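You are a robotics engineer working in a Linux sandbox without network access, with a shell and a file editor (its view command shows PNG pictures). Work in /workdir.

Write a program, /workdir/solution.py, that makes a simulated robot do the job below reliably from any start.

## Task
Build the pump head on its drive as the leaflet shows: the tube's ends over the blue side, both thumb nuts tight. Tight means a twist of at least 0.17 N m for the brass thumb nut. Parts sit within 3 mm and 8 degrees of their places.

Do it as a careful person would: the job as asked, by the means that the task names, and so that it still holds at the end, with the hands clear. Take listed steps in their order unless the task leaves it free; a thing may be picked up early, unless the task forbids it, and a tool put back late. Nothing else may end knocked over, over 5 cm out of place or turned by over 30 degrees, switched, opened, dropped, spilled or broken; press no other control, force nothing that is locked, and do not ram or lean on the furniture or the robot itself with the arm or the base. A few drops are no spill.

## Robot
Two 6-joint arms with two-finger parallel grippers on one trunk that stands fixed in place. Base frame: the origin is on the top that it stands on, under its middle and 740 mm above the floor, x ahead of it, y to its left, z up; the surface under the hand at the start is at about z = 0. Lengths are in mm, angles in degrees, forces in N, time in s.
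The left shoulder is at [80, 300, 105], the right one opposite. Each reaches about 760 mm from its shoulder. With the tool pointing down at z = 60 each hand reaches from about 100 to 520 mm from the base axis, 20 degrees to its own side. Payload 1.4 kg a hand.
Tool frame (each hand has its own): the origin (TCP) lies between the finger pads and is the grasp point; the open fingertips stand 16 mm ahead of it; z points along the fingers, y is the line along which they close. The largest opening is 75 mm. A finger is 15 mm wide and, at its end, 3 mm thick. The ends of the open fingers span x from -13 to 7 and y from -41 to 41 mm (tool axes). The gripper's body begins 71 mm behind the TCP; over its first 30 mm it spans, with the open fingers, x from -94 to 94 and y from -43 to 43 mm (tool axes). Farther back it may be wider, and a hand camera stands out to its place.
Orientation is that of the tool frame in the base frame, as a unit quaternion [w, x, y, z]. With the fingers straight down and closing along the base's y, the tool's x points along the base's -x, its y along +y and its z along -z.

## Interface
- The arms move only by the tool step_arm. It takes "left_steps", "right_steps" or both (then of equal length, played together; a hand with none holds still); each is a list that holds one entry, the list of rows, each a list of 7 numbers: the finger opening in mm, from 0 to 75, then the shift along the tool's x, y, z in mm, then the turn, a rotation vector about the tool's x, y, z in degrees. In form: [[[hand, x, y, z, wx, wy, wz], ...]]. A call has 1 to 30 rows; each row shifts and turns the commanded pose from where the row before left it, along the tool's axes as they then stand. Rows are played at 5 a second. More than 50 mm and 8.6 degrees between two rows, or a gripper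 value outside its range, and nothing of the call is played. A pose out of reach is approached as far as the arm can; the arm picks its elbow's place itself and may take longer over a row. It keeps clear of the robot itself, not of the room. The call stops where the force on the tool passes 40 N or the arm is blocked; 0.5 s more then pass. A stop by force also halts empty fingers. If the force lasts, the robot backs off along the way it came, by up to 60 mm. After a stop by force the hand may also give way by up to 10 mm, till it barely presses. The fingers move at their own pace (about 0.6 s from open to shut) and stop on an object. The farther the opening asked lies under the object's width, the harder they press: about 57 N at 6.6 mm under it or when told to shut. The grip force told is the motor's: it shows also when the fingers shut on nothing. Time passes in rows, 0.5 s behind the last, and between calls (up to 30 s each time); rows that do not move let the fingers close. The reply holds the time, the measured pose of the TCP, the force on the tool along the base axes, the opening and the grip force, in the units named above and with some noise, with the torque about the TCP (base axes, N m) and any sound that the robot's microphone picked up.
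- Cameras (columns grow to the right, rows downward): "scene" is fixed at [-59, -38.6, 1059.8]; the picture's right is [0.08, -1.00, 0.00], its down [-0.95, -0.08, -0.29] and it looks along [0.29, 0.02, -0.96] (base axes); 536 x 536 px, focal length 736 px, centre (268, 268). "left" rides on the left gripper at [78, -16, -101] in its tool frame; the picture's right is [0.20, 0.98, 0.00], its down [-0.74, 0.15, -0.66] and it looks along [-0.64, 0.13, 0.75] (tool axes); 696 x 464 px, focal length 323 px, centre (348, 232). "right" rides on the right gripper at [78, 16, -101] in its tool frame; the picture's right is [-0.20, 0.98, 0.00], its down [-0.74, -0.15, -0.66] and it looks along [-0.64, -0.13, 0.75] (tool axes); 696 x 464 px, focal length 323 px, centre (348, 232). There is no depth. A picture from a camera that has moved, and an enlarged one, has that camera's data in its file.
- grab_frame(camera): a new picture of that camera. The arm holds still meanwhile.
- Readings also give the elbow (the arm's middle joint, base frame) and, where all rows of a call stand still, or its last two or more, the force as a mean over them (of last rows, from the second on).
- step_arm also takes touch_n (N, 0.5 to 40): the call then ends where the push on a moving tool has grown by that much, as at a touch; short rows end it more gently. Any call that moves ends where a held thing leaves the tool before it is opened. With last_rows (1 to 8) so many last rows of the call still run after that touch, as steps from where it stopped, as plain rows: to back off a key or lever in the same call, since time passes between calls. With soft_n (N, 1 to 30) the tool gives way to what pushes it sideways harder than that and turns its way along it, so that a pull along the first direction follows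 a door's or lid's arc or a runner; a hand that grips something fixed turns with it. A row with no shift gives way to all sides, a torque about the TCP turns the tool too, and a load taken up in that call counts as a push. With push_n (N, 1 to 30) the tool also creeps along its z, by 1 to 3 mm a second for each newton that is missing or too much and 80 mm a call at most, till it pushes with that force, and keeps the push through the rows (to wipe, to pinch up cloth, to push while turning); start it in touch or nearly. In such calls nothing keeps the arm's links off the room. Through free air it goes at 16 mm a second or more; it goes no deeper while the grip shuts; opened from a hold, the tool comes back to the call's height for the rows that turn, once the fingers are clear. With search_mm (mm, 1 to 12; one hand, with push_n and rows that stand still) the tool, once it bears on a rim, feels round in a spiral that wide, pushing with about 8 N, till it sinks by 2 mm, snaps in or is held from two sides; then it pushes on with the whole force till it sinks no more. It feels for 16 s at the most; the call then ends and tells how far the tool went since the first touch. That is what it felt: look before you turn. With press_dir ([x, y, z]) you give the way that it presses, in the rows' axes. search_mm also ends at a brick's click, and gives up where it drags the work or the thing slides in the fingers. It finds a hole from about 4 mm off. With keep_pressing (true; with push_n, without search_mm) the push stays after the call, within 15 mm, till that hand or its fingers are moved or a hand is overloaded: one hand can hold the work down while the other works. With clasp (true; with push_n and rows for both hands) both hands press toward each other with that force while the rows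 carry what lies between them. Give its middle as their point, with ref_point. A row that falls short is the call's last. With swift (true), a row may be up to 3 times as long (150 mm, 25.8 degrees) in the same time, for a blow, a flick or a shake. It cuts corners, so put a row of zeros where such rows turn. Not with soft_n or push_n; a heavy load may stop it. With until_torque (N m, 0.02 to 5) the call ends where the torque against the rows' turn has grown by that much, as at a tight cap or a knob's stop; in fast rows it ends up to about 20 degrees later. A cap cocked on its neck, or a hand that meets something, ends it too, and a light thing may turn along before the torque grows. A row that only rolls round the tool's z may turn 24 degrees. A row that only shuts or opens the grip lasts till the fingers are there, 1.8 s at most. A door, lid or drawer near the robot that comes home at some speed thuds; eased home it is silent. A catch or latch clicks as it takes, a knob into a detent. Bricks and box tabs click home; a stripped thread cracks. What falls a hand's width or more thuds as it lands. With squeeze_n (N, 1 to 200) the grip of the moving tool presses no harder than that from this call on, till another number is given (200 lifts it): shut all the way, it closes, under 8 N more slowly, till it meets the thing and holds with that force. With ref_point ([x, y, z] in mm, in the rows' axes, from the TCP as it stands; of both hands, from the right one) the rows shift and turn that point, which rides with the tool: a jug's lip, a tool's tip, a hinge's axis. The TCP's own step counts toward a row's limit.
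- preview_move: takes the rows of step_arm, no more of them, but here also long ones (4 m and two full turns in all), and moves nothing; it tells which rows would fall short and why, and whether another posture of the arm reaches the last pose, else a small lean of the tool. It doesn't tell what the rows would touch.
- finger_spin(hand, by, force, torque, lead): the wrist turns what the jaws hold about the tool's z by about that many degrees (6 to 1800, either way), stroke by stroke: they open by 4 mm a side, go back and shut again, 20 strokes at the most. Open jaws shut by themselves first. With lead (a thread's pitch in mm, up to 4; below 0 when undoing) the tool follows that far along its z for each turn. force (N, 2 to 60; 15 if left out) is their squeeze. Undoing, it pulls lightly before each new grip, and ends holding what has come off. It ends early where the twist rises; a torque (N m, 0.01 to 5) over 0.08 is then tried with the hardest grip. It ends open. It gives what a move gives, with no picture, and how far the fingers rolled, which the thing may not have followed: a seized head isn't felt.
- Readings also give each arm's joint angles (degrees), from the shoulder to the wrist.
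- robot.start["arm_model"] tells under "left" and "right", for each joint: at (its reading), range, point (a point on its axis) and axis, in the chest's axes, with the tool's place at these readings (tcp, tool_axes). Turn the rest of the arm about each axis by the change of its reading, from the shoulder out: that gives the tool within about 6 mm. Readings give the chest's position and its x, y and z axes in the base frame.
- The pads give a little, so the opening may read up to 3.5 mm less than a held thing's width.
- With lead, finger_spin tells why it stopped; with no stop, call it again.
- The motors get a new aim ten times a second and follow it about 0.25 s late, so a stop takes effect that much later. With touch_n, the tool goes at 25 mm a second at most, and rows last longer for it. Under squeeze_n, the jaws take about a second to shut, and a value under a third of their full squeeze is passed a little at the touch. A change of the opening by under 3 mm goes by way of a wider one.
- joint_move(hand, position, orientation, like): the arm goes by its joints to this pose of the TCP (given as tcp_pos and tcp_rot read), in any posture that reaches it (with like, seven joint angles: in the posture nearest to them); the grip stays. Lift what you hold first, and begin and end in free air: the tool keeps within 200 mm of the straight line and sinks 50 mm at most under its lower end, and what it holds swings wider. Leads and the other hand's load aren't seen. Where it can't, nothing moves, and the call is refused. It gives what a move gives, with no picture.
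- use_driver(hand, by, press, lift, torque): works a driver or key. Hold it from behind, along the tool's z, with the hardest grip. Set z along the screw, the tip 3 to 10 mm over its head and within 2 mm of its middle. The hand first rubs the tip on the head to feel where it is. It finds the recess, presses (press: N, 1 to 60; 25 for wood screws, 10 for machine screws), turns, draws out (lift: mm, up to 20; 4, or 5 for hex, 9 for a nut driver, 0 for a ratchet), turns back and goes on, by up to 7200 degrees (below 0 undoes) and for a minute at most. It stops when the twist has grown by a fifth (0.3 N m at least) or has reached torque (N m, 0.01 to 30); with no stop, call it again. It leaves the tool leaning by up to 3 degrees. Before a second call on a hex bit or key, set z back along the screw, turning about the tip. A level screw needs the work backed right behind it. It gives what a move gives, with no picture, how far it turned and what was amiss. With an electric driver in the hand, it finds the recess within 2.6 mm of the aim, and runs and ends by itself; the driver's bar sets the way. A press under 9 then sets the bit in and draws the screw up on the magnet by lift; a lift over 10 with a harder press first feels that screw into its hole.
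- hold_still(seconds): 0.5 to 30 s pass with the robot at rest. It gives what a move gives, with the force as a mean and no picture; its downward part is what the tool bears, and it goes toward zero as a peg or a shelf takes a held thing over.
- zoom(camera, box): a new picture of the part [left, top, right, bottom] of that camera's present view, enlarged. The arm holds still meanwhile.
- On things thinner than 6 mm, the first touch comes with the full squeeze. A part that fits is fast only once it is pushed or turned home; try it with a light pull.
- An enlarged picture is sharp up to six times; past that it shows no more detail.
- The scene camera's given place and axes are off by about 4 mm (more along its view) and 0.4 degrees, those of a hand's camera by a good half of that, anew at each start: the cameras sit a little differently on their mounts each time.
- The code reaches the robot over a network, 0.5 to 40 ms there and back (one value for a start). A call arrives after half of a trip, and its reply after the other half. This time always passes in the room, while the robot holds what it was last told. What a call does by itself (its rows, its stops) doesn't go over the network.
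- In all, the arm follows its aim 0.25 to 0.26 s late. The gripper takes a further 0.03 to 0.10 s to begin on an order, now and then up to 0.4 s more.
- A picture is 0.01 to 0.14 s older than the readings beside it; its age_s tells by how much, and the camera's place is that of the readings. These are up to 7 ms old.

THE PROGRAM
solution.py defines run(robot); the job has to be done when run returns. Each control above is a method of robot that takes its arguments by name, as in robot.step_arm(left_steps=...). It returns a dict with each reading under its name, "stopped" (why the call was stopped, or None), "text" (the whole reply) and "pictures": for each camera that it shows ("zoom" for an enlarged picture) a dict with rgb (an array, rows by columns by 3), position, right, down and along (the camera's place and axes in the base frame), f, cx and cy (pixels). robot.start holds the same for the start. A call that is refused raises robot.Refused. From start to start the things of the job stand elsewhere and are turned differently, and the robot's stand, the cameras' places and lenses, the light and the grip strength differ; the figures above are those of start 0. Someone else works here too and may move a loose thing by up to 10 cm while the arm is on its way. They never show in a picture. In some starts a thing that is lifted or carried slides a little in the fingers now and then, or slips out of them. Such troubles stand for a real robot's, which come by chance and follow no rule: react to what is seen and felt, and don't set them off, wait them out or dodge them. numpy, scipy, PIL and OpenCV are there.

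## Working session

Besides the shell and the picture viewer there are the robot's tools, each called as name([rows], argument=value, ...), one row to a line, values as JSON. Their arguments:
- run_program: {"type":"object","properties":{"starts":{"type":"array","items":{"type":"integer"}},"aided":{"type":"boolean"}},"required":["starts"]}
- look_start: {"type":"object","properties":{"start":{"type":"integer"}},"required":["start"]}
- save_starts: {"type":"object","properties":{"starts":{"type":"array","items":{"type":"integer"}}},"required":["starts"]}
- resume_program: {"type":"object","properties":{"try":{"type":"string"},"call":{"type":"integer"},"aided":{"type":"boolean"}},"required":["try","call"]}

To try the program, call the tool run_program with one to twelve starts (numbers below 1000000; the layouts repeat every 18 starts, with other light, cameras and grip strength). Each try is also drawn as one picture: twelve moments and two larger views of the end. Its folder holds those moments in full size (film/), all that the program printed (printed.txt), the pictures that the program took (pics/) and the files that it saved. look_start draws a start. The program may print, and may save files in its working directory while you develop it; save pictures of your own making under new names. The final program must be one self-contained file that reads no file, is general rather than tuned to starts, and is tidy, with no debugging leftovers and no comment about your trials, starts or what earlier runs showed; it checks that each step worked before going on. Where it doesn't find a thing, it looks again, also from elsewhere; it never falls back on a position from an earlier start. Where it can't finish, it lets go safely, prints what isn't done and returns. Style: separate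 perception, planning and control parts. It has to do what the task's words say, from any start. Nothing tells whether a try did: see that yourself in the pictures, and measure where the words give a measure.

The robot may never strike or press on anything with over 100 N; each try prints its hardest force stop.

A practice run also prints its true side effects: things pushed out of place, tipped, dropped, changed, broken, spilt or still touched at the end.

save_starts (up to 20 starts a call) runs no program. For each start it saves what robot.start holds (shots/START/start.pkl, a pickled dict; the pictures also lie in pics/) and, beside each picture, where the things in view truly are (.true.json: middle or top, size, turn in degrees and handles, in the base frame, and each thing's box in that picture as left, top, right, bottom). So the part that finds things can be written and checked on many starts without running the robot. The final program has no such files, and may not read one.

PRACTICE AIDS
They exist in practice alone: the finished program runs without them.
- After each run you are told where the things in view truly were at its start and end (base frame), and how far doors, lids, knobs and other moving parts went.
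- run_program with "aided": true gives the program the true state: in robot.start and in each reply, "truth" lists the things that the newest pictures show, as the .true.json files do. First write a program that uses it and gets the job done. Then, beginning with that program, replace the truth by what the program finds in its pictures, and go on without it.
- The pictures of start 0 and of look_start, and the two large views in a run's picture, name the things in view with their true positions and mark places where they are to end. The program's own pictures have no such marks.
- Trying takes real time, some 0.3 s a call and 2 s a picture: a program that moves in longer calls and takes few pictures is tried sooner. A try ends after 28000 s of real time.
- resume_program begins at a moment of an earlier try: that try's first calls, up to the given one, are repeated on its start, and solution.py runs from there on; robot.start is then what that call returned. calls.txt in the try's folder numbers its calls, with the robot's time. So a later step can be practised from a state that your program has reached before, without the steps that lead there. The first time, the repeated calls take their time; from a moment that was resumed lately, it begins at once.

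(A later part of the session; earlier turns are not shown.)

```bash
cd /workdir && cat src/a_geom.py src/b_shapes.py src/c_models.py
```

```text
import copy
import functools
import itertools
import math

import cv2
import numpy as np
from scipy.spatial import ConvexHull, KDTree
from scipy.spatial.transform import Rotation

HANDS = ("left", "right")
UP = np.array([0.0, 0.0, 1.0])


def unit(v):
    v = np.asarray(v, float)
    return v / np.maximum(np.linalg.norm(v, axis=-1, keepdims=True), 1e-12)


def first(items):
    return items[0]


def wrap(angle, period=360.0):
    return (angle + period / 2) % period - period / 2


def rot(vector_deg):
    return cv2.Rodrigues(np.radians(np.asarray(vector_deg, float)))[0]


def rotvec(matrix):
    return Rotation.from_matrix(matrix[:3, :3]).as_rotvec(degrees=True)


def pose(position=(0, 0, 0), rotation=None, yaw=0.0):
    out = np.eye(4)
    out[:3, :3] = rot([0, 0, yaw]) if rotation is None else rotation
    out[:3, 3] = position
    return out


def inv(frame):
    turn = frame[:3, :3].T
    return pose(-turn @ frame[:3, 3], turn)


def apply(frame, points):
    return np.asarray(points, float) @ frame[:3, :3].T + frame[:3, 3]


def shifted(frame, shift):
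    out = np.array(frame)
    out[..., :3, 3] += shift
    return out


def turned(frame, vector_deg, pivot):
    turn = rot(vector_deg)
    return pose(pivot - turn @ pivot, turn) @ frame


def yaw_of(frame):
    return math.degrees(math.atan2(frame[1, 0] - frame[0, 1], frame[0, 0] + frame[1, 1]))


def tilt_of(frame):
    return math.degrees(math.acos(np.clip(frame[2, 2], -1, 1)))


def tool_down(heading, lean=0.0):
    """Fingers down, the hand camera looking along the heading; a lean swings the fingertips that way."""
    return rot([0, 0, heading]) @ rot([0, 180 - lean, 0])


class Kinematics:
    """Closed-form kinematics of one arm; the bias is how far its joints truly stand from their readings."""

    def __init__(self, model, chest):
        keep = [0, 1, 3, 4, 5, 6]
        self.at = np.array(model["at"])[keep]
        self.limits = np.array(model["range"])[keep]
        self.points = np.array(model["point"])[keep] + chest
        self.axes = unit(np.array(model["axis"])[keep])
        u, _, vt = np.linalg.svd(np.array(model["tool_axes"]).T)
        self.tool = pose(np.array(model["tcp"]) + chest, u @ vt)
        self.side = -np.sign(self.axes[0, 2])
        self.bias = np.zeros(6)
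        square = np.array([0, 0, 90, 90, 90, 0.0])
        tool, points, _ = self.chain(square)
        self.base = points[0, :2]
        self.shoulder = points[1] - [*self.base, 0]
        self.upper = points[2, 2] - points[1, 2]
        fore = points[3] - points[2]
        self.fore = math.hypot(fore[0], fore[2])
        self.crank = math.atan2(fore[0], fore[2])
        self.link = points[3, 2] - points[4, 2]
        self.wrist = apply(inv(tool), [points[5, 0], points[5, 1], points[4, 2]])

    def chain(self, joints):
        """Tool pose, and a point and direction for each joint's axis."""
        frame, points, axes = np.eye(4), [], []
        for point, axis, turn in zip(self.points, self.axes, joints + self.bias - self.at):
            points.append(apply(frame, point))
            axes.append(frame[:3, :3] @ axis)
            matrix = rot(axis * turn)
            frame = frame @ pose(point - matrix @ point, matrix)
        return frame @ self.tool, np.array(points), np.array(axes)

    def forward(self, joints):
        return self.chain(joints)[0]

    def jacobian(self, joints):
        """Shift (mm) and turn (degrees) of the tool for one degree of each joint."""
        tool, points, axes = self.chain(joints)
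        return np.vstack([np.radians(np.cross(axes, tool[:3, 3] - points)).T, axes.T])

    def inverse(self, frames):
        """Joint angles for one pose or a stack of poses; not-a-number where it is too far."""
        x, z = frames[..., :3, 0], frames[..., :3, 2]
        wrist = frames[..., :3, :3] @ self.wrist + frames[..., :3, 3] - [*self.base, 0]
        azimuth = np.arctan2(wrist[..., 1], wrist[..., 0])
        c, s = np.cos(azimuth), np.sin(azimuth)
        out, across = np.stack([c, s, 0 * c], -1), np.stack([-s, c, 0 * c], -1)
        pitch = np.arctan2((z * out).sum(-1), z[..., 2]) % (2 * np.pi)
        swing = np.arcsin(np.clip((z * across).sum(-1), -1, 1))
        r = np.hypot(wrist[..., 0], wrist[..., 1]) - self.shoulder[0] - self.link * np.sin(pitch)
        h = wrist[..., 2] - self.shoulder[2] - self.link * np.cos(pitch)
        with np.errstate(invalid="ignore"):
            bend = np.arccos((r * r + h * h - self.upper ** 2 - self.fore ** 2) / (2 * self.upper * self.fore))
        lift = np.arctan2(r, h) - np.arctan2(self.fore * np.sin(bend), self.upper + self.fore * np.cos(bend))
        elbow = bend - self.crank + np.pi / 2
        normal = out * np.cos(pitch)[..., None] - UP * np.sin(pitch)[..., None]
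        roll = np.arctan2((np.cross(normal, x) * z).sum(-1), (normal * x).sum(-1))
        return np.degrees(np.stack([-self.side * azimuth, lift, elbow, pitch - lift - elbow,
                                    np.pi / 2 + self.side * swing, -self.side * roll], -1)) - self.bias

    def margin(self, joints):
        """Degrees to the nearest joint limit or to a stretched elbow; negative where out of reach."""
        low = np.maximum(self.limits[:, 0], [-150, -90, 24, -90, 0, -180])
        room = np.minimum(joints - low, self.limits[:, 1] - joints).min(-1)
        return np.nan_to_num(room, nan=-90.0)


# ---------------------------------------------------------------- shapes

def around(radius, z, centre=(0, 0), start=0.0, end=360.0, count=16):
    angles = np.radians(np.linspace(start, end, count, endpoint=end - start < 360))
    return np.stack([centre[0] + radius * np.cos(angles), centre[1] + radius * np.sin(angles),
                     np.full(count, float(z))], -1)


def cylinder(radius, low, high, centre=(0, 0), count=16):
    return np.vstack([around(radius, z, centre, count=count) for z in (low, high)])


def block(xs, ys, zs):
    return np.array([[x, y, z] for x in xs for y in ys for z in zs], float)


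class Solid:
    """A union of convex pieces, each given by its corners."""

    def __init__(self, pieces):
        self.pieces = [np.asarray(piece, float) for piece in pieces]
        planes = [np.unique(ConvexHull(piece).equations.round(5), axis=0) for piece in self.pieces]
        self.starts = np.cumsum([0] + [len(p) for p in planes[:-1]])
        self.planes = np.vstack(planes)
        corners = np.vstack(self.pieces)
        self.low, self.high = corners.min(0), corners.max(0)

    def distance(self, points, reach=40.0):
        """Signed distance of points, never too large, and cut off at the reach."""
        out = np.full(points.shape[:-1], reach)
        near = ((points > self.low - reach) & (points < self.high + reach)).all(-1)
        if near.any():
            heights = points[near] @ self.planes[:, :3].T + self.planes[:, 3]
            out[near] = np.minimum(np.maximum.reduceat(heights, self.starts, 1).min(1), reach)
        return out

    def gaps(self, points, reach):
        """For each piece, the distance of the nearest point, cut off at the reach."""
        near = points[((points > self.low - reach) & (points < self.high + reach)).all(-1)]
        heights = near @ self.planes[:, :3].T + self.planes[:, 3]
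        return np.maximum.reduceat(heights, self.starts, 1).min(0, initial=reach)

    def hides(self, points, eye, grown):
        """Which points the solid, grown by so many millimetres, hides from the eye."""
        height = points @ self.planes[:, :3].T + self.planes[:, 3] - grown
        rate = (eye - points) @ self.planes[:, :3].T
        cross = -height / np.where(np.abs(rate) < 1e-9, 1e-9, rate)
        enter = np.maximum.reduceat(np.where(rate <= -1e-9, cross, 0.0), self.starts, 1)
        leave = np.minimum.reduceat(np.where(rate > -1e-9, cross, 1.0), self.starts, 1)
        return (np.maximum(enter, 0) < np.minimum(leave, 1)).any(1)

    def cloud(self, step):
        """Points on the surface, about a step apart."""
        points = []
        for piece in self.pieces:
            for triangle in piece[ConvexHull(piece).simplices]:
                n = int(np.linalg.norm(triangle - np.roll(triangle, 1, 0), axis=1).max() / step * 1.5) + 1
                i, j = np.triu_indices(n + 1)
                points.append(np.stack([i, j - i, n - j], 1) @ triangle / n)
        points = np.vstack(self.pieces + points)
        return points[np.unique(np.floor(points / step), axis=0, return_index=True)[1]]


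# What an edge looks like: the colour mix that is higher on its inner side. ANY takes every step in colour.
ANY = (0.0, 0.0, 0.0)
LIGHT = (0.33, 0.34, 0.33)
DARK = (-0.33, -0.34, -0.33)
RED = (0.7, -0.35, -0.35)
GREEN = (-0.7, 0.8, -0.1)
BLUE = (-0.8, 0.0, 0.5)
WARM = (1.0, 0.0, -1.0)


class Edge:
    """A fixed edge: points along it, and at each the way toward its outer side."""

    def __init__(self, points, tangents, outward, look, weight, sunk=0.0):
        self.points, self.tangents, self.outward = np.broadcast_arrays(points, unit(tangents), outward)
        self.look, self.weight, self.sunk = look, weight, sunk

    def seen_from(self, eye):
        return self.points, self.tangents, self.outward


class Outline(Edge):
    """Where the view grazes a round rod; for a rounded corner, only on the quarter that faces the given way."""

    def __init__(self, start, end, radius, look, weight=1.0, facing=None, step=2.0):
        axis = line(start, end, UP, look, weight, step)
        super().__init__(axis.points, axis.tangents, axis.outward, look, weight)
        self.radius, self.facing = radius, facing

    def seen_from(self, eye):
        axis = self.tangents[0]
        toward = eye - self.points[0]
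        toward = toward - axis * (toward @ axis)
        sine = min(self.radius / max(np.linalg.norm(toward), 1e-6), 1.0)
        normals = [unit(toward) * sine + side * math.sqrt(1 - sine * sine) * np.cross(axis, unit(toward))
                   for side in (1, -1)]
        normals = [n for n in normals if sine < 0.9 and (self.facing is None or n @ unit(self.facing) > 0.7)]
        outward = np.repeat(np.reshape(normals, (-1, 3)), len(self.points), 0)
        points = np.tile(self.points, (len(normals), 1)) + self.radius * outward
        return points, np.broadcast_to(axis, points.shape), outward


class Raised:
    """An edge of a part that stands so high on the thing that carries it."""

    def __init__(self, edge, height, weight):
        self.edge, self.shift = edge, UP * height
        self.look, self.weight, self.sunk = edge.look, edge.weight * weight, edge.sunk

    def seen_from(self, eye):
        points, tangents, outward = self.edge.seen_from(eye - self.shift)
        return points + self.shift, tangents, outward


def line(start, end, outward, look, weight=1.0, step=2.0):
    start, end = np.array(start, float), np.array(end, float)
    count = max(3, int(np.linalg.norm(end - start) / step))
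    share = (np.arange(count)[:, None] + 0.5) / count
    return Edge(start + share * (end - start), end - start, np.array(outward, float), look, weight)


def ring(radius, z, look, centre=(0, 0), weight=1.0, start=0.0, end=360.0, step=2.0, sunk=0.0):
    count = max(20, int(radius * math.radians(end - start) / step))
    points = around(radius, z, centre, start, end, count)
    outward = unit(points - [*centre, z])
    return Edge(points, np.cross(UP, outward), outward, look, weight, sunk)


def polygon(corners, look, weight=1.0, step=2.0, trim=0.5):
    """The sides of a level polygon whose corners run counterclockwise."""
    corners = np.array(corners, float)
    return [line(a + trim * unit(b - a), b - trim * unit(b - a), np.cross(unit(b - a), UP), look, weight, step)
            for a, b in zip(corners, np.roll(corners, -1, 0))]


def knurl(root, tip, z, look, weight=1.0, teeth=20, foot=6.5, crest=2.3):
    """The toothed outline of a knurled rim; foot and crest are a tooth's half widths in degrees."""
    corners = np.array([around(r, z, start=360 * i / teeth + a, end=360 * i / teeth + a, count=1)[0] for i in range(teeth)
                        for r, a in ((root, -foot), (tip, -crest), (tip, crest), (root, foot))])
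    sides = np.roll(corners, -1, 0) - corners
    return Edge(corners + sides / 2, sides, np.cross(unit(sides), UP), look, weight)


def rectangle(x0, x1, y0, y1, z):
    return [[x0, y0, z], [x1, y0, z], [x1, y1, z], [x0, y1, z]]


def upright(radius, low, high, look, centre=(0, 0), weight=1.0, step=2.0):
    return Outline([*centre, low], [*centre, high], radius, look, weight, step=step)


class Model:
    """A thing's shape in its own frame (origin under its middle), with the edges that a camera can follow."""

    def __init__(self, name, pieces, edges, period=360.0, height=None):
        self.name, self.solid, self.edges, self.period = name, Solid(pieces), edges, period
        self.height = height or self.solid.high[2]
        self.corners = np.vstack(pieces)
        self.radius = np.linalg.norm(self.corners[:, :2], axis=1).max()

    def cloud(self):
        return self.solid.cloud(max(6.0, self.radius / 6))


DECK = 58.0
STUD_TOP = DECK + 46
STUDS = [(-54.0, 0.0), (54.0, 0.0)]
PINS = [tuple(p[:2]) for p in around(18.0, 0, start=90, end=450, count=3)]


def triangle(radius, z):
    return around(radius, z, start=90, end=450, count=3)


def drive_model():
    edges = polygon(rectangle(-70, 70, -57.1, -47.1, DECK + 0.1), BLUE, 1.5)
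    corners = np.array(rectangle(-70.5, 70.5, -55.4, 55.4, DECK - 4.5))
    for a, b in zip(corners, np.roll(corners, -1, 0)):
        edges.append(Outline(a, b, 4.5, ANY, facing=np.cross(unit(b - a), UP) + UP, step=3.0))
        edges.append(Outline(a, [*a[:2], 8], 4.5, ANY, 0.5, facing=np.sign(a * [1, 1, 0]), step=3.0))
    for centre in STUDS:
        edges += [upright(3, DECK + 4, STUD_TOP - 2, ANY, centre, step=1.5), ring(2.05, STUD_TOP, ANY, centre, 0.3)]
    edges += polygon(triangle(6.9, DECK + 7.5), ANY, 0.3, trim=1.5)
    body = np.vstack([block((-74.5, 74.5), (-59.5, 59.5), (0, DECK - 4)), block((-71, 71), (-56, 56), (0, DECK))])
    shaft = np.vstack([triangle(7.5, DECK), triangle(6.5, DECK + 7)])
    return Model("drive", [body, shaft] + [cylinder(3, DECK, STUD_TOP - 1, c, 8) for c in STUDS], edges)


def rotor_model():
    edges = [ring(25, 7.6, ANY), ring(25, 0.5, DARK), upright(25, 0.5, 7.5, DARK)]
    edges += polygon(triangle(8.66, 8), ANY, step=1.0)
    for centre in PINS:
        edges += [upright(3, 10, 28, ANY, centre, step=1.5), ring(1.8, 31, ANY, centre, 0.4)]
    return Model("rotor", [cylinder(25, 0, 7.7)] + [cylinder(3, 8, 29.5, c, 8) for c in PINS], edges, 120.0, 31.0)


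def roller_model():
    edges = [ring(9.53, 15.4, ANY, step=1.0), ring(9.53, 0.55, ANY, weight=0.5, step=1.0),
             upright(9.53, 1, 15, ANY, step=1.0), ring(3.28, 14.8, ANY, step=0.7, sunk=1.3),
             ring(4.35, 16, ANY, weight=0.3, step=1.0)]
    return Model("roller", [cylinder(9.5, 0, 15.7)], edges, 0.0, 16.0)


def disc_model():
    edges = [ring(25, 7.5, RED), ring(25, 0.45, RED), upright(25, 0.5, 7.5, RED)]
    for centre in PINS:
        edges += [ring(3.4, 7, ANY, centre, sunk=1.3), ring(4.45, 8, ANY, centre, 0.4)]
    return Model("disc", [cylinder(25, 0, 7.6)], edges, 120.0, 8.0)


def track_model():
    arc = dict(start=-40.0, end=220.0)
    edges = [ring(44.6, 34, ANY, **arc), ring(32.5, 34, ANY, **arc), ring(44.6, 0, GREEN, weight=0.5, **arc)]
    for angle in arc.values():
        a, b = (around(r, 34, start=angle, end=angle, count=1)[0] for r in (33.5, 43.5))
        edges.append(line(a, b, (0, -1, 0), ANY))
    for centre in STUDS:
        edges += [ring(10, 34, ANY, centre), ring(3.4, 34, DARK, centre), upright(10, 1, 33, ANY, centre, 0.5)]
    steps = np.linspace(*arc.values(), 14)
    pieces = [np.vstack([around(r, z, start=a, end=b, count=2) for r in (33, 44.6) for z in (0, 34)])
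              for a, b in zip(steps, steps[1:])]
    pieces += [cylinder(10, 0, 34, c, 12) for c in STUDS]
    pieces += [block((x - 4, x + 4), (-59, -22), (12, 20)) for x in (-27, 27)]
    return Model("track", pieces, edges)


def cover_model():
    edges = [side for z in (0, 5) for side in polygon(rectangle(-66, 66, -40, 40, z), ANY, step=3.0, trim=5)]
    edges += [ring(10, 21.5, ANY, step=1.5), ring(10, 11, DARK, step=1.5), upright(10, 11, 21.5, DARK)]
    edges += [ring(3.5, 5, ANY, centre, 0.5) for centre in STUDS]
    return Model("cover", [block((-66, 66), (-40, 40), (0, 5)), cylinder(10, 10, 22)], edges, 180.0, 23.0)


def nut_model():
    edges = [knurl(11.4, 12.5, 15, ANY), knurl(11.4, 12.5, 4, ANY, 0.5), ring(3.3, 15, ANY, weight=0.4, step=0.7)]
    return Model("nut", [cylinder(11.8, 4, 15), cylinder(7, 0, 4, count=8)], edges, 18.0)


def board_model(name, x, y, pieces, edges):
    edges = edges + polygon(rectangle(-x, x, -y, y, 6), ANY, 0.5, step=5.0, trim=10)
    edges += polygon(rectangle(-x, x, -y, y, 0), DARK, step=5.0, trim=10)
    return Model(name, [block((-x, x), (-y, y), (0, 6))] + pieces, edges)


def rotor_board_model():
    stands, pegs = [(-48, 33), (48, 33)], [(-55, -43), (0, -43), (55, -43)]
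    return board_model("rotor board", 95, 80, [cylinder(20, 6, 14, c, 12) for c in stands]
                       + [cylinder(3, 6, 15, c, 6) for c in pegs],
                       [ring(20, 14, ANY, c, 0.3, step=5.0) for c in stands] + [ring(2.5, 15, LIGHT, c, 0.2) for c in pegs])


def housing_board_model():
    return board_model("housing board", 100, 125, [block((x - 4, x + 4), (40, 110), (6, 16)) for x in (-30, 30)],
                       [side for x in (-30, 30) for side in polygon(rectangle(x - 4, x + 4, 40, 110, 16), ANY, 0.3, 4.0)])


def leaflet_model():
    corners = np.array([[-210, -96, 0], [210, -96, 0], [210, 50, 265], [-210, 50, 265]], float)
    edges = [line(a, b, a + b - 2 * corners.mean(0), look, step=6.0)
             for a, b, look in zip(corners, np.roll(corners, -1, 0), (LIGHT, ANY, ANY, ANY))]
    return Model("leaflet", [np.vstack([corners, block((-210, 210), (96,), (0,))])], edges)


def fingertips_model():
    edges = []
    for s in (1, -1):
        y = 37.5 * s
        edges += [line((6, y, 16), (-3.3, y, 16), UP, DARK, step=0.8), line((-5.3, y, 14.9), (-22.3, y, -5), (-1, 0, 0), DARK),
                  line((7, y + 0.5 * s, 16), (7, y + 2.3 * s, 16), UP, DARK),
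                  line((7, y + 2.97 * s, 14.9), (7, y + 6.26 * s, -4.9), (0, s, 0), DARK, step=1.5)]
    return Model("fingertips", [block((-30, -29), (-1, 1), (-70, -69))], edges, height=1.0)


FINGERTIPS, BOARDS = fingertips_model(), (rotor_board_model(), housing_board_model())
DRIVE, ROTOR, ROLLER, DISC = drive_model(), rotor_model(), roller_model(), disc_model()
TRACK, COVER, NUT = track_model(), cover_model(), nut_model()
DRIVE_WITH_TRACK = Model("drive", DRIVE.solid.pieces + [piece + UP * DECK for piece in TRACK.solid.pieces],
                         DRIVE.edges + [Raised(edge, DECK, 0.7) for edge in TRACK.edges], height=DRIVE.height)
PARTS = (ROTOR, ROLLER, DISC, TRACK, COVER, NUT)
KNOB = Solid(COVER.solid.pieces[1:])
LEAFLET = leaflet_model()


def finger_pieces(side, opening):
    """A finger as stacked wedges; each level is its z, how far it reaches back along x, and its thickness."""
    levels = [(16, -4.5, 2.9), (-6, -23.5, 6.6), (-35, -52, 20), (-50, -98, 26), (-70, -98, 26)]
    rims = [block((back, 7), (side * opening / 2, side * (opening / 2 + thick)), (z,)) for z, back, thick in levels]
    return [np.vstack(pair) for pair in zip(rims, rims[1:])]


@functools.lru_cache(maxsize=None)
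def hand_solid(opening):
    return Solid(finger_pieces(1, opening) + finger_pieces(-1, opening)
                 + [block((-94, 7), (-43, 43), (-86, -60)), cylinder(30, -200, -86, (-44, 0), 8)])


class Thing:
    """A model at its place in the base frame."""

    def __init__(self, model, frame):
        self.model, self.frame = model, frame
        self.mounted = False

    @property
    def corners(self):
        return apply(self.frame, self.model.corners)

    @property
    def middle(self):
        return apply(self.frame, UP * self.model.height / 2)

    @property
    def lying(self):
        return tilt_of(self.frame) > 45

    @property
    def screen(self):
        return KNOB if self.model is COVER else self.model.solid, self.frame, 0.3

    def distance(self, point, reach=40.0):
        return self.model.solid.distance(apply(inv(self.frame), [point]), reach)[0]

    def repeats(self, other):
        """Whether the two are of one kind and take up the same room."""
        return self.model is other.model and np.linalg.norm(self.middle - other.middle) < 1.5 * self.model.radius

    def may_be(self, other, view):
        """Whether the two are alike and lie on nearly one line of sight."""
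        alike = self.model is other.model or {self.model, other.model} == set(BOARDS)
        aside = np.linalg.norm(np.cross(other.middle - self.middle, unit(self.middle - view.eye)))
        return alike and aside < min(self.model.radius, 60) + 8 * view.doubt
```

```bash
cd /workdir && cat src/d_fit.py src/e_find.py
```

```text
# ---------------------------------------------------------------- perception: pictures and model fitting

class View:
    """A picture with its camera, whose axes may be off by the doubt, in degrees."""

    def __init__(self, picture, balance=(1.0, 1.0, 1.0), frame=None, doubt=0.5):
        self.rgb = np.asarray(picture["rgb"], np.float32) * np.float32(balance)
        if frame is None:
            u, _, vt = np.linalg.svd(np.array([picture[k] for k in ("right", "down", "along")], float).T)
            frame = pose(picture["position"], u @ vt)
        self.frame, self.doubt = frame, doubt
        self.f, self.centre = picture["f"], np.array([picture["cx"], picture["cy"]])
        self.size = np.array(self.rgb.shape[1::-1])
        self.smoothed = {}

    @property
    def eye(self):
        return self.frame[:3, 3]

    def project(self, points):
        local = apply(inv(self.frame), points)
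        return self.centre + self.f * local[..., :2] / np.maximum(local[..., 2:], 1e-3)

    def on_level(self, pixels, z):
        """Where the rays through the pixels meet the level plane at height z."""
        flat = (np.asarray(pixels, float) - self.centre) / self.f
        rays = np.concatenate([flat, np.ones_like(flat[..., :1])], -1) @ self.frame[:3, :3].T
        return self.eye + rays * (z - self.eye[2]) / np.minimum(rays[..., 2:], -1e-3)

    def scale(self, point):
        """Pixels to a millimetre at a point."""
        return self.f / max((point - self.eye) @ self.frame[:3, 2], 1.0)

    def contains(self, pixels, border=0.0):
        return ((pixels > border) & (pixels < self.size - border)).all(-1)

    def cropped(self, points, border, scale):
        """The part of the picture around the points, shrunk to so many pixels a millimetre at the most."""
        pixels, here = self.project(points), self.scale(points.mean(0))
        low = np.clip(pixels.min(0) - border * here, 0, self.size - 16).astype(int)
        high = np.clip(pixels.max(0) + border * here, low + 16, self.size).astype(int)
        step = max(1, round(here / scale))
        w, h = (high - low) // step
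        rgb = self.rgb[low[1]:low[1] + h * step, low[0]:low[0] + w * step]
        cx, cy = (self.centre - low) / step
        return View(dict(rgb=cv2.resize(rgb, (w, h), interpolation=cv2.INTER_AREA), f=self.f / step, cx=cx, cy=cy), frame=self.frame)

    def sample(self, pixels, blur=0.7):
        if blur not in self.smoothed:
            self.smoothed[blur] = cv2.GaussianBlur(self.rgb, (0, 0), blur)
        grid = (pixels - 0.5).astype(np.float32).reshape(pixels.shape[0], -1, 2)
        found = cv2.remap(self.smoothed[blur], grid, None, cv2.INTER_LINEAR, borderMode=cv2.BORDER_REPLICATE)
        return found.reshape(*pixels.shape[:-1], 3)


def screened(points, eye, screens, extra=0.0):
    """Which points are hidden from the eye; a screen is a solid, its pose, and by how much it is taken larger."""
    hidden = np.zeros(len(points), bool)
    for solid, place, grown in screens:
        hidden |= solid.hides(apply(inv(place), points), apply(inv(place), eye), grown + extra)
    return hidden


class Samples:
    """The points on a model's edges that one view shows, with the edges' normals in the picture."""

    def __init__(self, view, model, frame, screens=()):
        eye = apply(inv(frame), view.eye)
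        seen = [edge.seen_from(eye) for edge in model.edges]
        group = np.concatenate([np.full(len(s[0]), i) for i, s in enumerate(seen)])
        points, tangents, outward = (np.vstack(column) for column in zip(*seen))
        world = apply(frame, points)
        pixels = view.project(world)
        sunk = np.array([edge.sunk for edge in model.edges])[group, None]
        facing = ~model.solid.hides(points + sunk * UP, eye, -0.35)
        shown = view.contains(pixels, 3) & facing & ~screened(world, view.eye, screens)
        self.share = shown.sum() / max(facing.sum(), 1)
        self.points, self.group, self.pixels = points[shown], group[shown], pixels[shown]
        along = unit(view.project(apply(frame, self.points + 0.1 * tangents[shown])) - self.pixels)
        out = view.project(apply(frame, self.points + 0.1 * outward[shown])) - self.pixels
        self.normals = along[:, ::-1] * [1, -1]
        self.normals *= np.where((self.normals * out).sum(1) < 0, -1, 1)[:, None]
        self.looks = np.array([edge.look for edge in model.edges])[self.group]
        self.weights = np.array([edge.weight for edge in model.edges])[self.group]

    def thinned(self, cell):
        """The weights, lowered where many samples fall into one cell of the picture."""
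        _, cells, counts = np.unique(np.floor(self.pixels / cell) @ [1, 1e4], return_inverse=True, return_counts=True)
        return self.weights * np.minimum(2 / counts[cells], 1)


def edge_strength(change, looks):
    """How well a change of colour, taken outward across edges, agrees with their looks."""
    grey = change.mean(-1, keepdims=True)
    anyway = np.sqrt(grey[..., 0] ** 2 + 2 * ((change - grey) ** 2).sum(-1))
    return np.where(looks.any(-1), -(change * looks).sum(-1), anyway)


def find_edges(view, samples, reach):
    """For each sample, the offset in pixels of the best edge within reach, and how clear that edge is."""
    pitch = max(0.5, reach / 12)
    offsets = np.arange(-math.ceil(reach / pitch) - 2, math.ceil(reach / pitch) + 3) * pitch
    along = samples.normals[:, ::-1] * [1, -1]
    grid = (samples.pixels[:, None, None] + offsets[:, None, None] * samples.normals[:, None, None]
            + np.array([-1.5, 0, 1.5])[:, None] * max(1.0, pitch) * along[:, None, None])
    profile = view.sample(grid, max(0.7, round(pitch * 2) / 2)).mean(2)
    change = (profile[:, 2:] - profile[:, :-2]) / (2 * pitch) * max(1.0, pitch)
    strength = edge_strength(change, samples.looks[:, None])
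    before, middle, after = strength[:, :-2], strength[:, 1:-1], strength[:, 2:]
    offsets = offsets[2:-2]
    merit = np.sqrt(np.maximum(middle, 0)) * (middle >= before) * (middle > after) * np.exp(-0.7 * (offsets / reach) ** 2)
    rows, best = np.arange(len(merit)), merit.argmax(1)
    a, b, c = before[rows, best], middle[rows, best], after[rows, best]
    clear = np.clip((b - 0.8) / 3.0, 0, 1) * (merit[rows, best] > 0)
    return offsets[best] + pitch * np.clip(0.5 * (a - c) / np.minimum(a - 2 * b + c, -1e-6), -1, 1), clear


def nudged(frame, step, pivot):
    """The frame shifted and turned about a pivot, by six numbers in its own axes."""
    turn = rot(step[3:])
    return frame @ pose(pivot + step[:3] - turn @ pivot, turn)


def offset_between(frame, other, pivot):
    relative = inv(frame) @ other
    return np.concatenate([apply(relative, pivot) - pivot, rotvec(relative)])


def slopes(view, frame, samples, pivot):
    """Pixels that each sample moves along its normal for a millimetre or degree of the model."""
    to_camera = inv(view.frame) @ frame
    local = apply(to_camera, samples.points)
    pull = np.concatenate([samples.normals, -(samples.normals * local[:, :2]).sum(1, keepdims=True) / local[:, 2:]], 1)
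    pull = (pull * view.f / local[:, 2:]) @ to_camera[:3, :3]
    return np.hstack([pull, np.radians(np.cross(samples.points - pivot, pull))])


class Fit:
    """A model's pose; the share tells how much of it is in view, the score how much of that was found there."""

    def __init__(self, frame, score=0.0, share=0.0):
        self.frame, self.score, self.share = frame, score, share

    def __lt__(self, other):
        return self.score < other.score


def support(slope, weights, hit):
    """The share of the edges that were found, halfway between its mean and its value in the worst direction."""
    across = unit(slope)
    found, expected = (across.T @ (across * w[:, None]) + np.eye(2) * pad for w, pad in ((weights * hit, 1), (weights, 2)))
    return (np.linalg.eigvals(np.linalg.solve(expected, found)).real.min() + (hit * weights).sum() / weights.sum()) / 2


def refine(view, model, frame, spread, reach, screens=()):
    """Pulls a model onto the edges within reach of it; spread is how far each way it is likely to lie off."""
    fit, pivot = Fit(frame), UP * model.height * 0.6
    stiffness = np.diag(1.0 / np.square(spread))
    for reach in [reach * 0.6 ** i for i in range(12) if reach * 0.6 ** i > 0.3] + [0.3, 0.3]:
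        samples = Samples(view, model, fit.frame, screens)
        if not len(samples.points):
            return Fit(frame)
        scale = view.scale(apply(fit.frame, pivot))
        span, noise = max(reach * scale, 2.0), max(0.12 * scale, 0.8)
        offsets, clear = find_edges(view, samples, span)
        slope = slopes(view, fit.frame, samples, pivot)
        drift, step = offset_between(frame, fit.frame, pivot), np.zeros(6)
        for _ in range(5):
            miss = offsets - slope @ step
            trust = samples.weights * clear / (1 + (3 * miss / span) ** 2) ** 2 / max(noise, span / 6) ** 2 / 4
            step = np.linalg.solve(slope.T @ (slope * trust[:, None]) + stiffness, slope.T @ (trust * offsets) - stiffness @ drift)
        hit = clear * (np.abs(offsets - slope @ step) < 1.5 * noise)
        fit = Fit(nudged(fit.frame, step, pivot), support(slope[:, :2], samples.thinned(2 * scale), hit), samples.share)
    return fit


def sweep(view, model, frames, reach, grain, screens, keep=4):
    """Slides the model across the picture from each of the poses, and gives the best few places."""
    pivot = UP * model.height * 0.6
    scale = view.scale(apply(frames[len(frames) // 2], pivot))
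    cell = max(1.0, scale * grain)
    small = cv2.resize(cv2.GaussianBlur(view.rgb, (0, 0), 0.6 * cell), None, fx=1 / cell, fy=1 / cell)
    n = int(reach * scale / cell) + 1
    gradient = np.stack([cv2.Sobel(small, -1, 1, 0), cv2.Sobel(small, -1, 0, 1)], -1) / 8
    norms = {look: np.hypot(*(edge_strength(gradient[..., i], np.array(look)) for i in (0, 1))) + 1.5
             for look in {edge.look for edge in model.edges}}
    maps, found = {}, []
    for frame in frames:
        samples = Samples(view, model, frame, screens)
        if len(samples.points) < 12:
            continue
        total = np.zeros((2 * n + 1, 2 * n + 1), np.float32)
        sectors = np.round(np.arctan2(samples.normals[:, 1], samples.normals[:, 0]) / (np.pi / 8)).astype(int) % 16
        alike = np.cos((sectors[:, None] - sectors) * np.pi / 8) ** 8 @ samples.weights
        weights = samples.thinned(2 * scale) * np.sqrt(alike.mean() / alike)
        for (x, y), sector, group, weight in zip((samples.pixels / cell).astype(int), sectors, samples.group, weights):
            look = model.edges[group].look
            if (look, sector) not in maps:
                across = gradient @ np.float32([math.cos(sector * np.pi / 8), math.sin(sector * np.pi / 8)])
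                agree = np.maximum(edge_strength(across, np.array(look)), 0) / norms[look]
                maps[look, sector] = np.pad(np.float32(agree ** 3), n + 1, constant_values=0.1)
            total += weight * maps[look, sector][y + 1:y + 2 * n + 2, x + 1:x + 2 * n + 2]
        total = cv2.GaussianBlur(total, (0, 0), 0.6) / (weights.sum() + 10)
        for y, x in np.argwhere((total == cv2.dilate(total, np.ones((5, 5)))) & (total > 0.8 * total.max())):
            shift = view.frame[:3, :2] @ (np.array([x - n, y - n]) * cell / view.scale(apply(frame, pivot)))
            found.append((total[y, x], shifted(frame, shift)))
    return sorted(found, key=lambda item: -item[0])[:keep]


def variants(frame, view, turns=(0,), depths=(0,)):
    """A pose turned about its own axis and shifted along the line of sight."""
    ray = unit(frame[:3, 3] - view.eye)
    return [shifted(frame @ pose(yaw=turn), ray * depth) for turn in turns for depth in depths]


def match(view, model, guesses, reach, spread, screens=()):
    """Finds a model within so many millimetres of any of the guessed poses."""
    grain = np.clip(model.radius / 16, 0.7, max(2.0, reach / 7))
    places = sweep(view, model, guesses, reach, grain, screens)
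    fits = [refine(view, model, frame, spread, max(3.0, 1.5 * grain), screens) for _, frame in places]
    return max(fits, default=Fit(guesses[0]))


# ---------------------------------------------------------------- perception: finding things on the table

class Clue:
    """How a kind of thing shows from afar: a patch of some colour at some height, set off from a ring around it.

    A fit is sought within reach of the patch, in turns a step apart, and is believed if it scores over sure.
    """

    def __init__(self, count, look, height, patch, surround, least, reach, step, sure):
        self.count, self.look, self.height, self.patch, self.surround = count, np.float32(look), height, patch, surround
        self.least, self.reach, self.step, self.sure = least, reach, step, sure


CLUES = {DRIVE: Clue(1, (1.1, 0.2, -1.0), DECK, (0, 50), (95, 115), 0.05, 30, 4, 0.65),
         BOARDS[1]: Clue(1, (-1.0, -0.3, 0.8), 6, (0, 95), None, 0.1, 60, 3, 0.72),
         BOARDS[0]: Clue(1, (-1.0, -0.3, 0.8), 6, (0, 75), None, 0.1, 60, 3, 0.7),
         TRACK: Clue(1, GREEN, 30, (25, 50), (70, 90), 0.05, 25, 6, 0.6),
         DISC: Clue(1, RED, 16, (0, 22), (34, 44), 0.15, 12, 15, 0.6),
         NUT: Clue(2, (0.3, 0.7, -1.0), 14, (0, 11), (18, 28), 0.14, 8, 9, 0.79),
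         ROLLER: Clue(3, LIGHT, 16, (3.5, 9), (12, 22), 0.14, 7, 20, 0.79),
         ROTOR: Clue(1, (0, -0.2, -0.8), 10, (0, 22), (32, 42), 0.15, 14, 12, 0.66),
         COVER: Clue(1, DARK, 24, (0, 8), (17, 25), 0.25, 10, 4, 0.62)}


def table_grid(xs, ys, cell, z):
    return np.stack(np.meshgrid(np.arange(*xs, cell), np.arange(*ys, cell), [z]), -1)[:, :, 0]


def in_sight(view, points, border=2.0):
    """Which points a view shows steeply enough to tell where they are."""
    rays = points - view.eye
    return view.contains(view.project(points), border) & ((rays ** 2).sum(-1) * math.radians(view.doubt) < -45 * rays[..., 2])


def commonest(colours):
    """The commonest among logarithmic colours that are neither dark nor far from grey."""
    tints = colours - colours.mean(1, keepdims=True)
    light = colours.mean(1) > np.percentile(colours.mean(1), 80) - 0.5
    centre = np.zeros(3)
    for width in (0.06, 0.04, 0.03, 0.02):
        weights = light * np.exp(-(((tints - centre) / width) ** 2).sum(1) / 2) + 1e-12
        centre = np.average(tints, 0, weights)
    return np.average(colours, 0, weights)


class TableMap:
    """A view laid out flat on the table, as the logarithm of each colour over the table's own."""

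    CELL = 2.0

    def __init__(self, view, screens):
        self.view = view
        self.points = table_grid((-140, 700), (-690, 690), self.CELL, 15.0)
        self.shown = in_sight(view, self.points)
        for screen in screens:
            self.blank(screen)
        self.colours = np.log(view.sample(view.project(self.points), 1.0).clip(0) + 12)
        if self.shown[::3, ::3].any():
            self.colours -= commonest(self.colours[::3, ::3][self.shown[::3, ::3]])

    def blank(self, screen):
        """Leaves out what a screen hides."""
        coarse = self.points[1::3, 1::3]
        hidden = screened(coarse.reshape(-1, 3), self.view.eye, [screen], 3.0).reshape(coarse.shape[:2])
        self.shown &= ~hidden.repeat(3, 0).repeat(3, 1)

    def mean_over(self, values, radii, sector=(0, 360)):
        """The mean of the shown values over a part of a ring around each cell, and the share of it that is shown."""
        n = int(radii[1] / self.CELL) + 1
        x, y = np.mgrid[-n:n + 1, -n:n + 1] * self.CELL
        kernel = np.float32((np.hypot(x, y) >= radii[0]) & (np.hypot(x, y) < radii[1])
                            & ((np.degrees(np.arctan2(y, x)) - sector[0]) % 360 < sector[1]))
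        total, share = (cv2.filter2D(np.float32(v * self.shown), -1, kernel / kernel.sum()) for v in (values, 1))
        return total / np.maximum(share, 0.05), share

    def spots(self, clue):
        """Places that answer to a clue, the best first."""
        values = self.colours @ clue.look
        answer, share = self.mean_over(values, clue.patch)
        if clue.surround:
            sides = np.sort([self.mean_over(values, clue.surround, (start, 45))[0] for start in range(0, 360, 45)], 0)
            answer = answer - sides[-2]
        answer = answer * np.clip(share * 2.5 - 1, 0, 1)
        size = int(clue.patch[1] / self.CELL) | 1
        peaks = (answer == cv2.dilate(answer, np.ones((size, size)))) & (answer > clue.least)
        return self.view.on_level(self.view.project(self.points[peaks][np.argsort(-answer[peaks])]), clue.height)

    def clutter(self):
        """Points on whatever is not bare table."""
        grey = self.colours.mean(-1)
        odd = self.shown & ((np.ptp(self.colours, axis=-1) > 0.16) | (grey > 0.28))
        return self.points[::4, ::4][cv2.erode(np.uint8(odd), np.ones((5, 5)))[::4, ::4] > 0]


def resting(view, model, spot, things):
    """The poses in which a model may rest so that its patch shows at a spot."""
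    clue, floor = CLUES[model], 0.0
    for level in (6.0, 14.0) if model in PARTS else ():
        under = view.on_level(view.project(spot), level + clue.height - 4) * [1, 1, 0] + UP * (level - 1)
        if any(thing.model in BOARDS and thing.distance(under) < 0 for thing in things):
            floor = level
    place = view.on_level(view.project(spot), clue.height + floor) * [1, 1, 0] + UP * floor
    poses = [pose(place, yaw=yaw) for yaw in np.arange(0, max(model.period, 1), clue.step)]
    if model in (ROLLER, NUT):
        lying = pose([-model.height / 2, 0, model.radius], rot([0, 90, 0]))
        poses += [pose(place, yaw=yaw) @ lying for yaw in range(0, 360, 15)]
    return poses


def examine(view, model, poses, reach, screens):
    """Fits a model that rests near one of the poses; what is hidden of it counts against the fit."""
    places = np.array([frame[:3, 3] for frame in poses])
    crop = view.cropped(np.vstack([places, places + UP * model.height]), model.radius * 1.3 + reach + 10,
                        25 / model.radius ** 0.7)
    tilt = 5.0 if model in PARTS else view.doubt
    spread = [6, 6, 2 + 2 * view.doubt, tilt, tilt, 8]
    fit = match(crop, model, poses, reach, spread, screens)
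    if reach > 20:
        level = pose(view.on_level(view.project(fit.frame[:3, 3]), poses[0][2, 3]), yaw=yaw_of(fit.frame))
        fit = max(fit, match(crop, model, variants(level, view, (-3, 0, 3)), reach / 3, spread, screens))
    return Fit(fit.frame, fit.score * min(fit.share / 0.6, 1), fit.share)


def find_leaflet(view, screens):
    """The leaflet stands somewhere on the far side of the table and faces the robot."""
    poses = [pose([x, y, 0], yaw=yaw) for x in range(500, 720, 50) for y in range(-350, 351, 50) for yaw in range(-114, -65, 4)]
    fit = examine(view, LEAFLET, poses, 45, screens)
    return [Thing(LEAFLET, fit.frame)] if fit.score > 0.7 else []


def scan(view, known, screens, shunned=()):
    """Finds in a view the things that are not among the known ones, nor where a shunned one is."""
    things = known + ([] if any(thing.model is LEAFLET for thing in known) else find_leaflet(view, screens))
    screens = screens + [thing.screen for thing in things if thing.model not in BOARDS]
    table = TableMap(view, screens)
    for model, clue in CLUES.items():
        missing = clue.count - sum(thing.model is model for thing in things)
        spots = table.spots(clue)[:missing + (7 if clue.surround else 2)] if missing > 0 else []
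        fits = [examine(view, model, resting(view, model, spot, things), clue.reach, screens) for spot in spots]
        for fit in sorted(fits, reverse=True):
            thing = Thing(model, fit.frame)
            if missing and fit.score > clue.sure and not any(thing.may_be(other, view) for other in [*things, *shunned]):
                missing -= 1
                things.append(thing)
                if model not in BOARDS:
                    screens.append(thing.screen)
                    table.blank(thing.screen)
    return things[len(known):]
```

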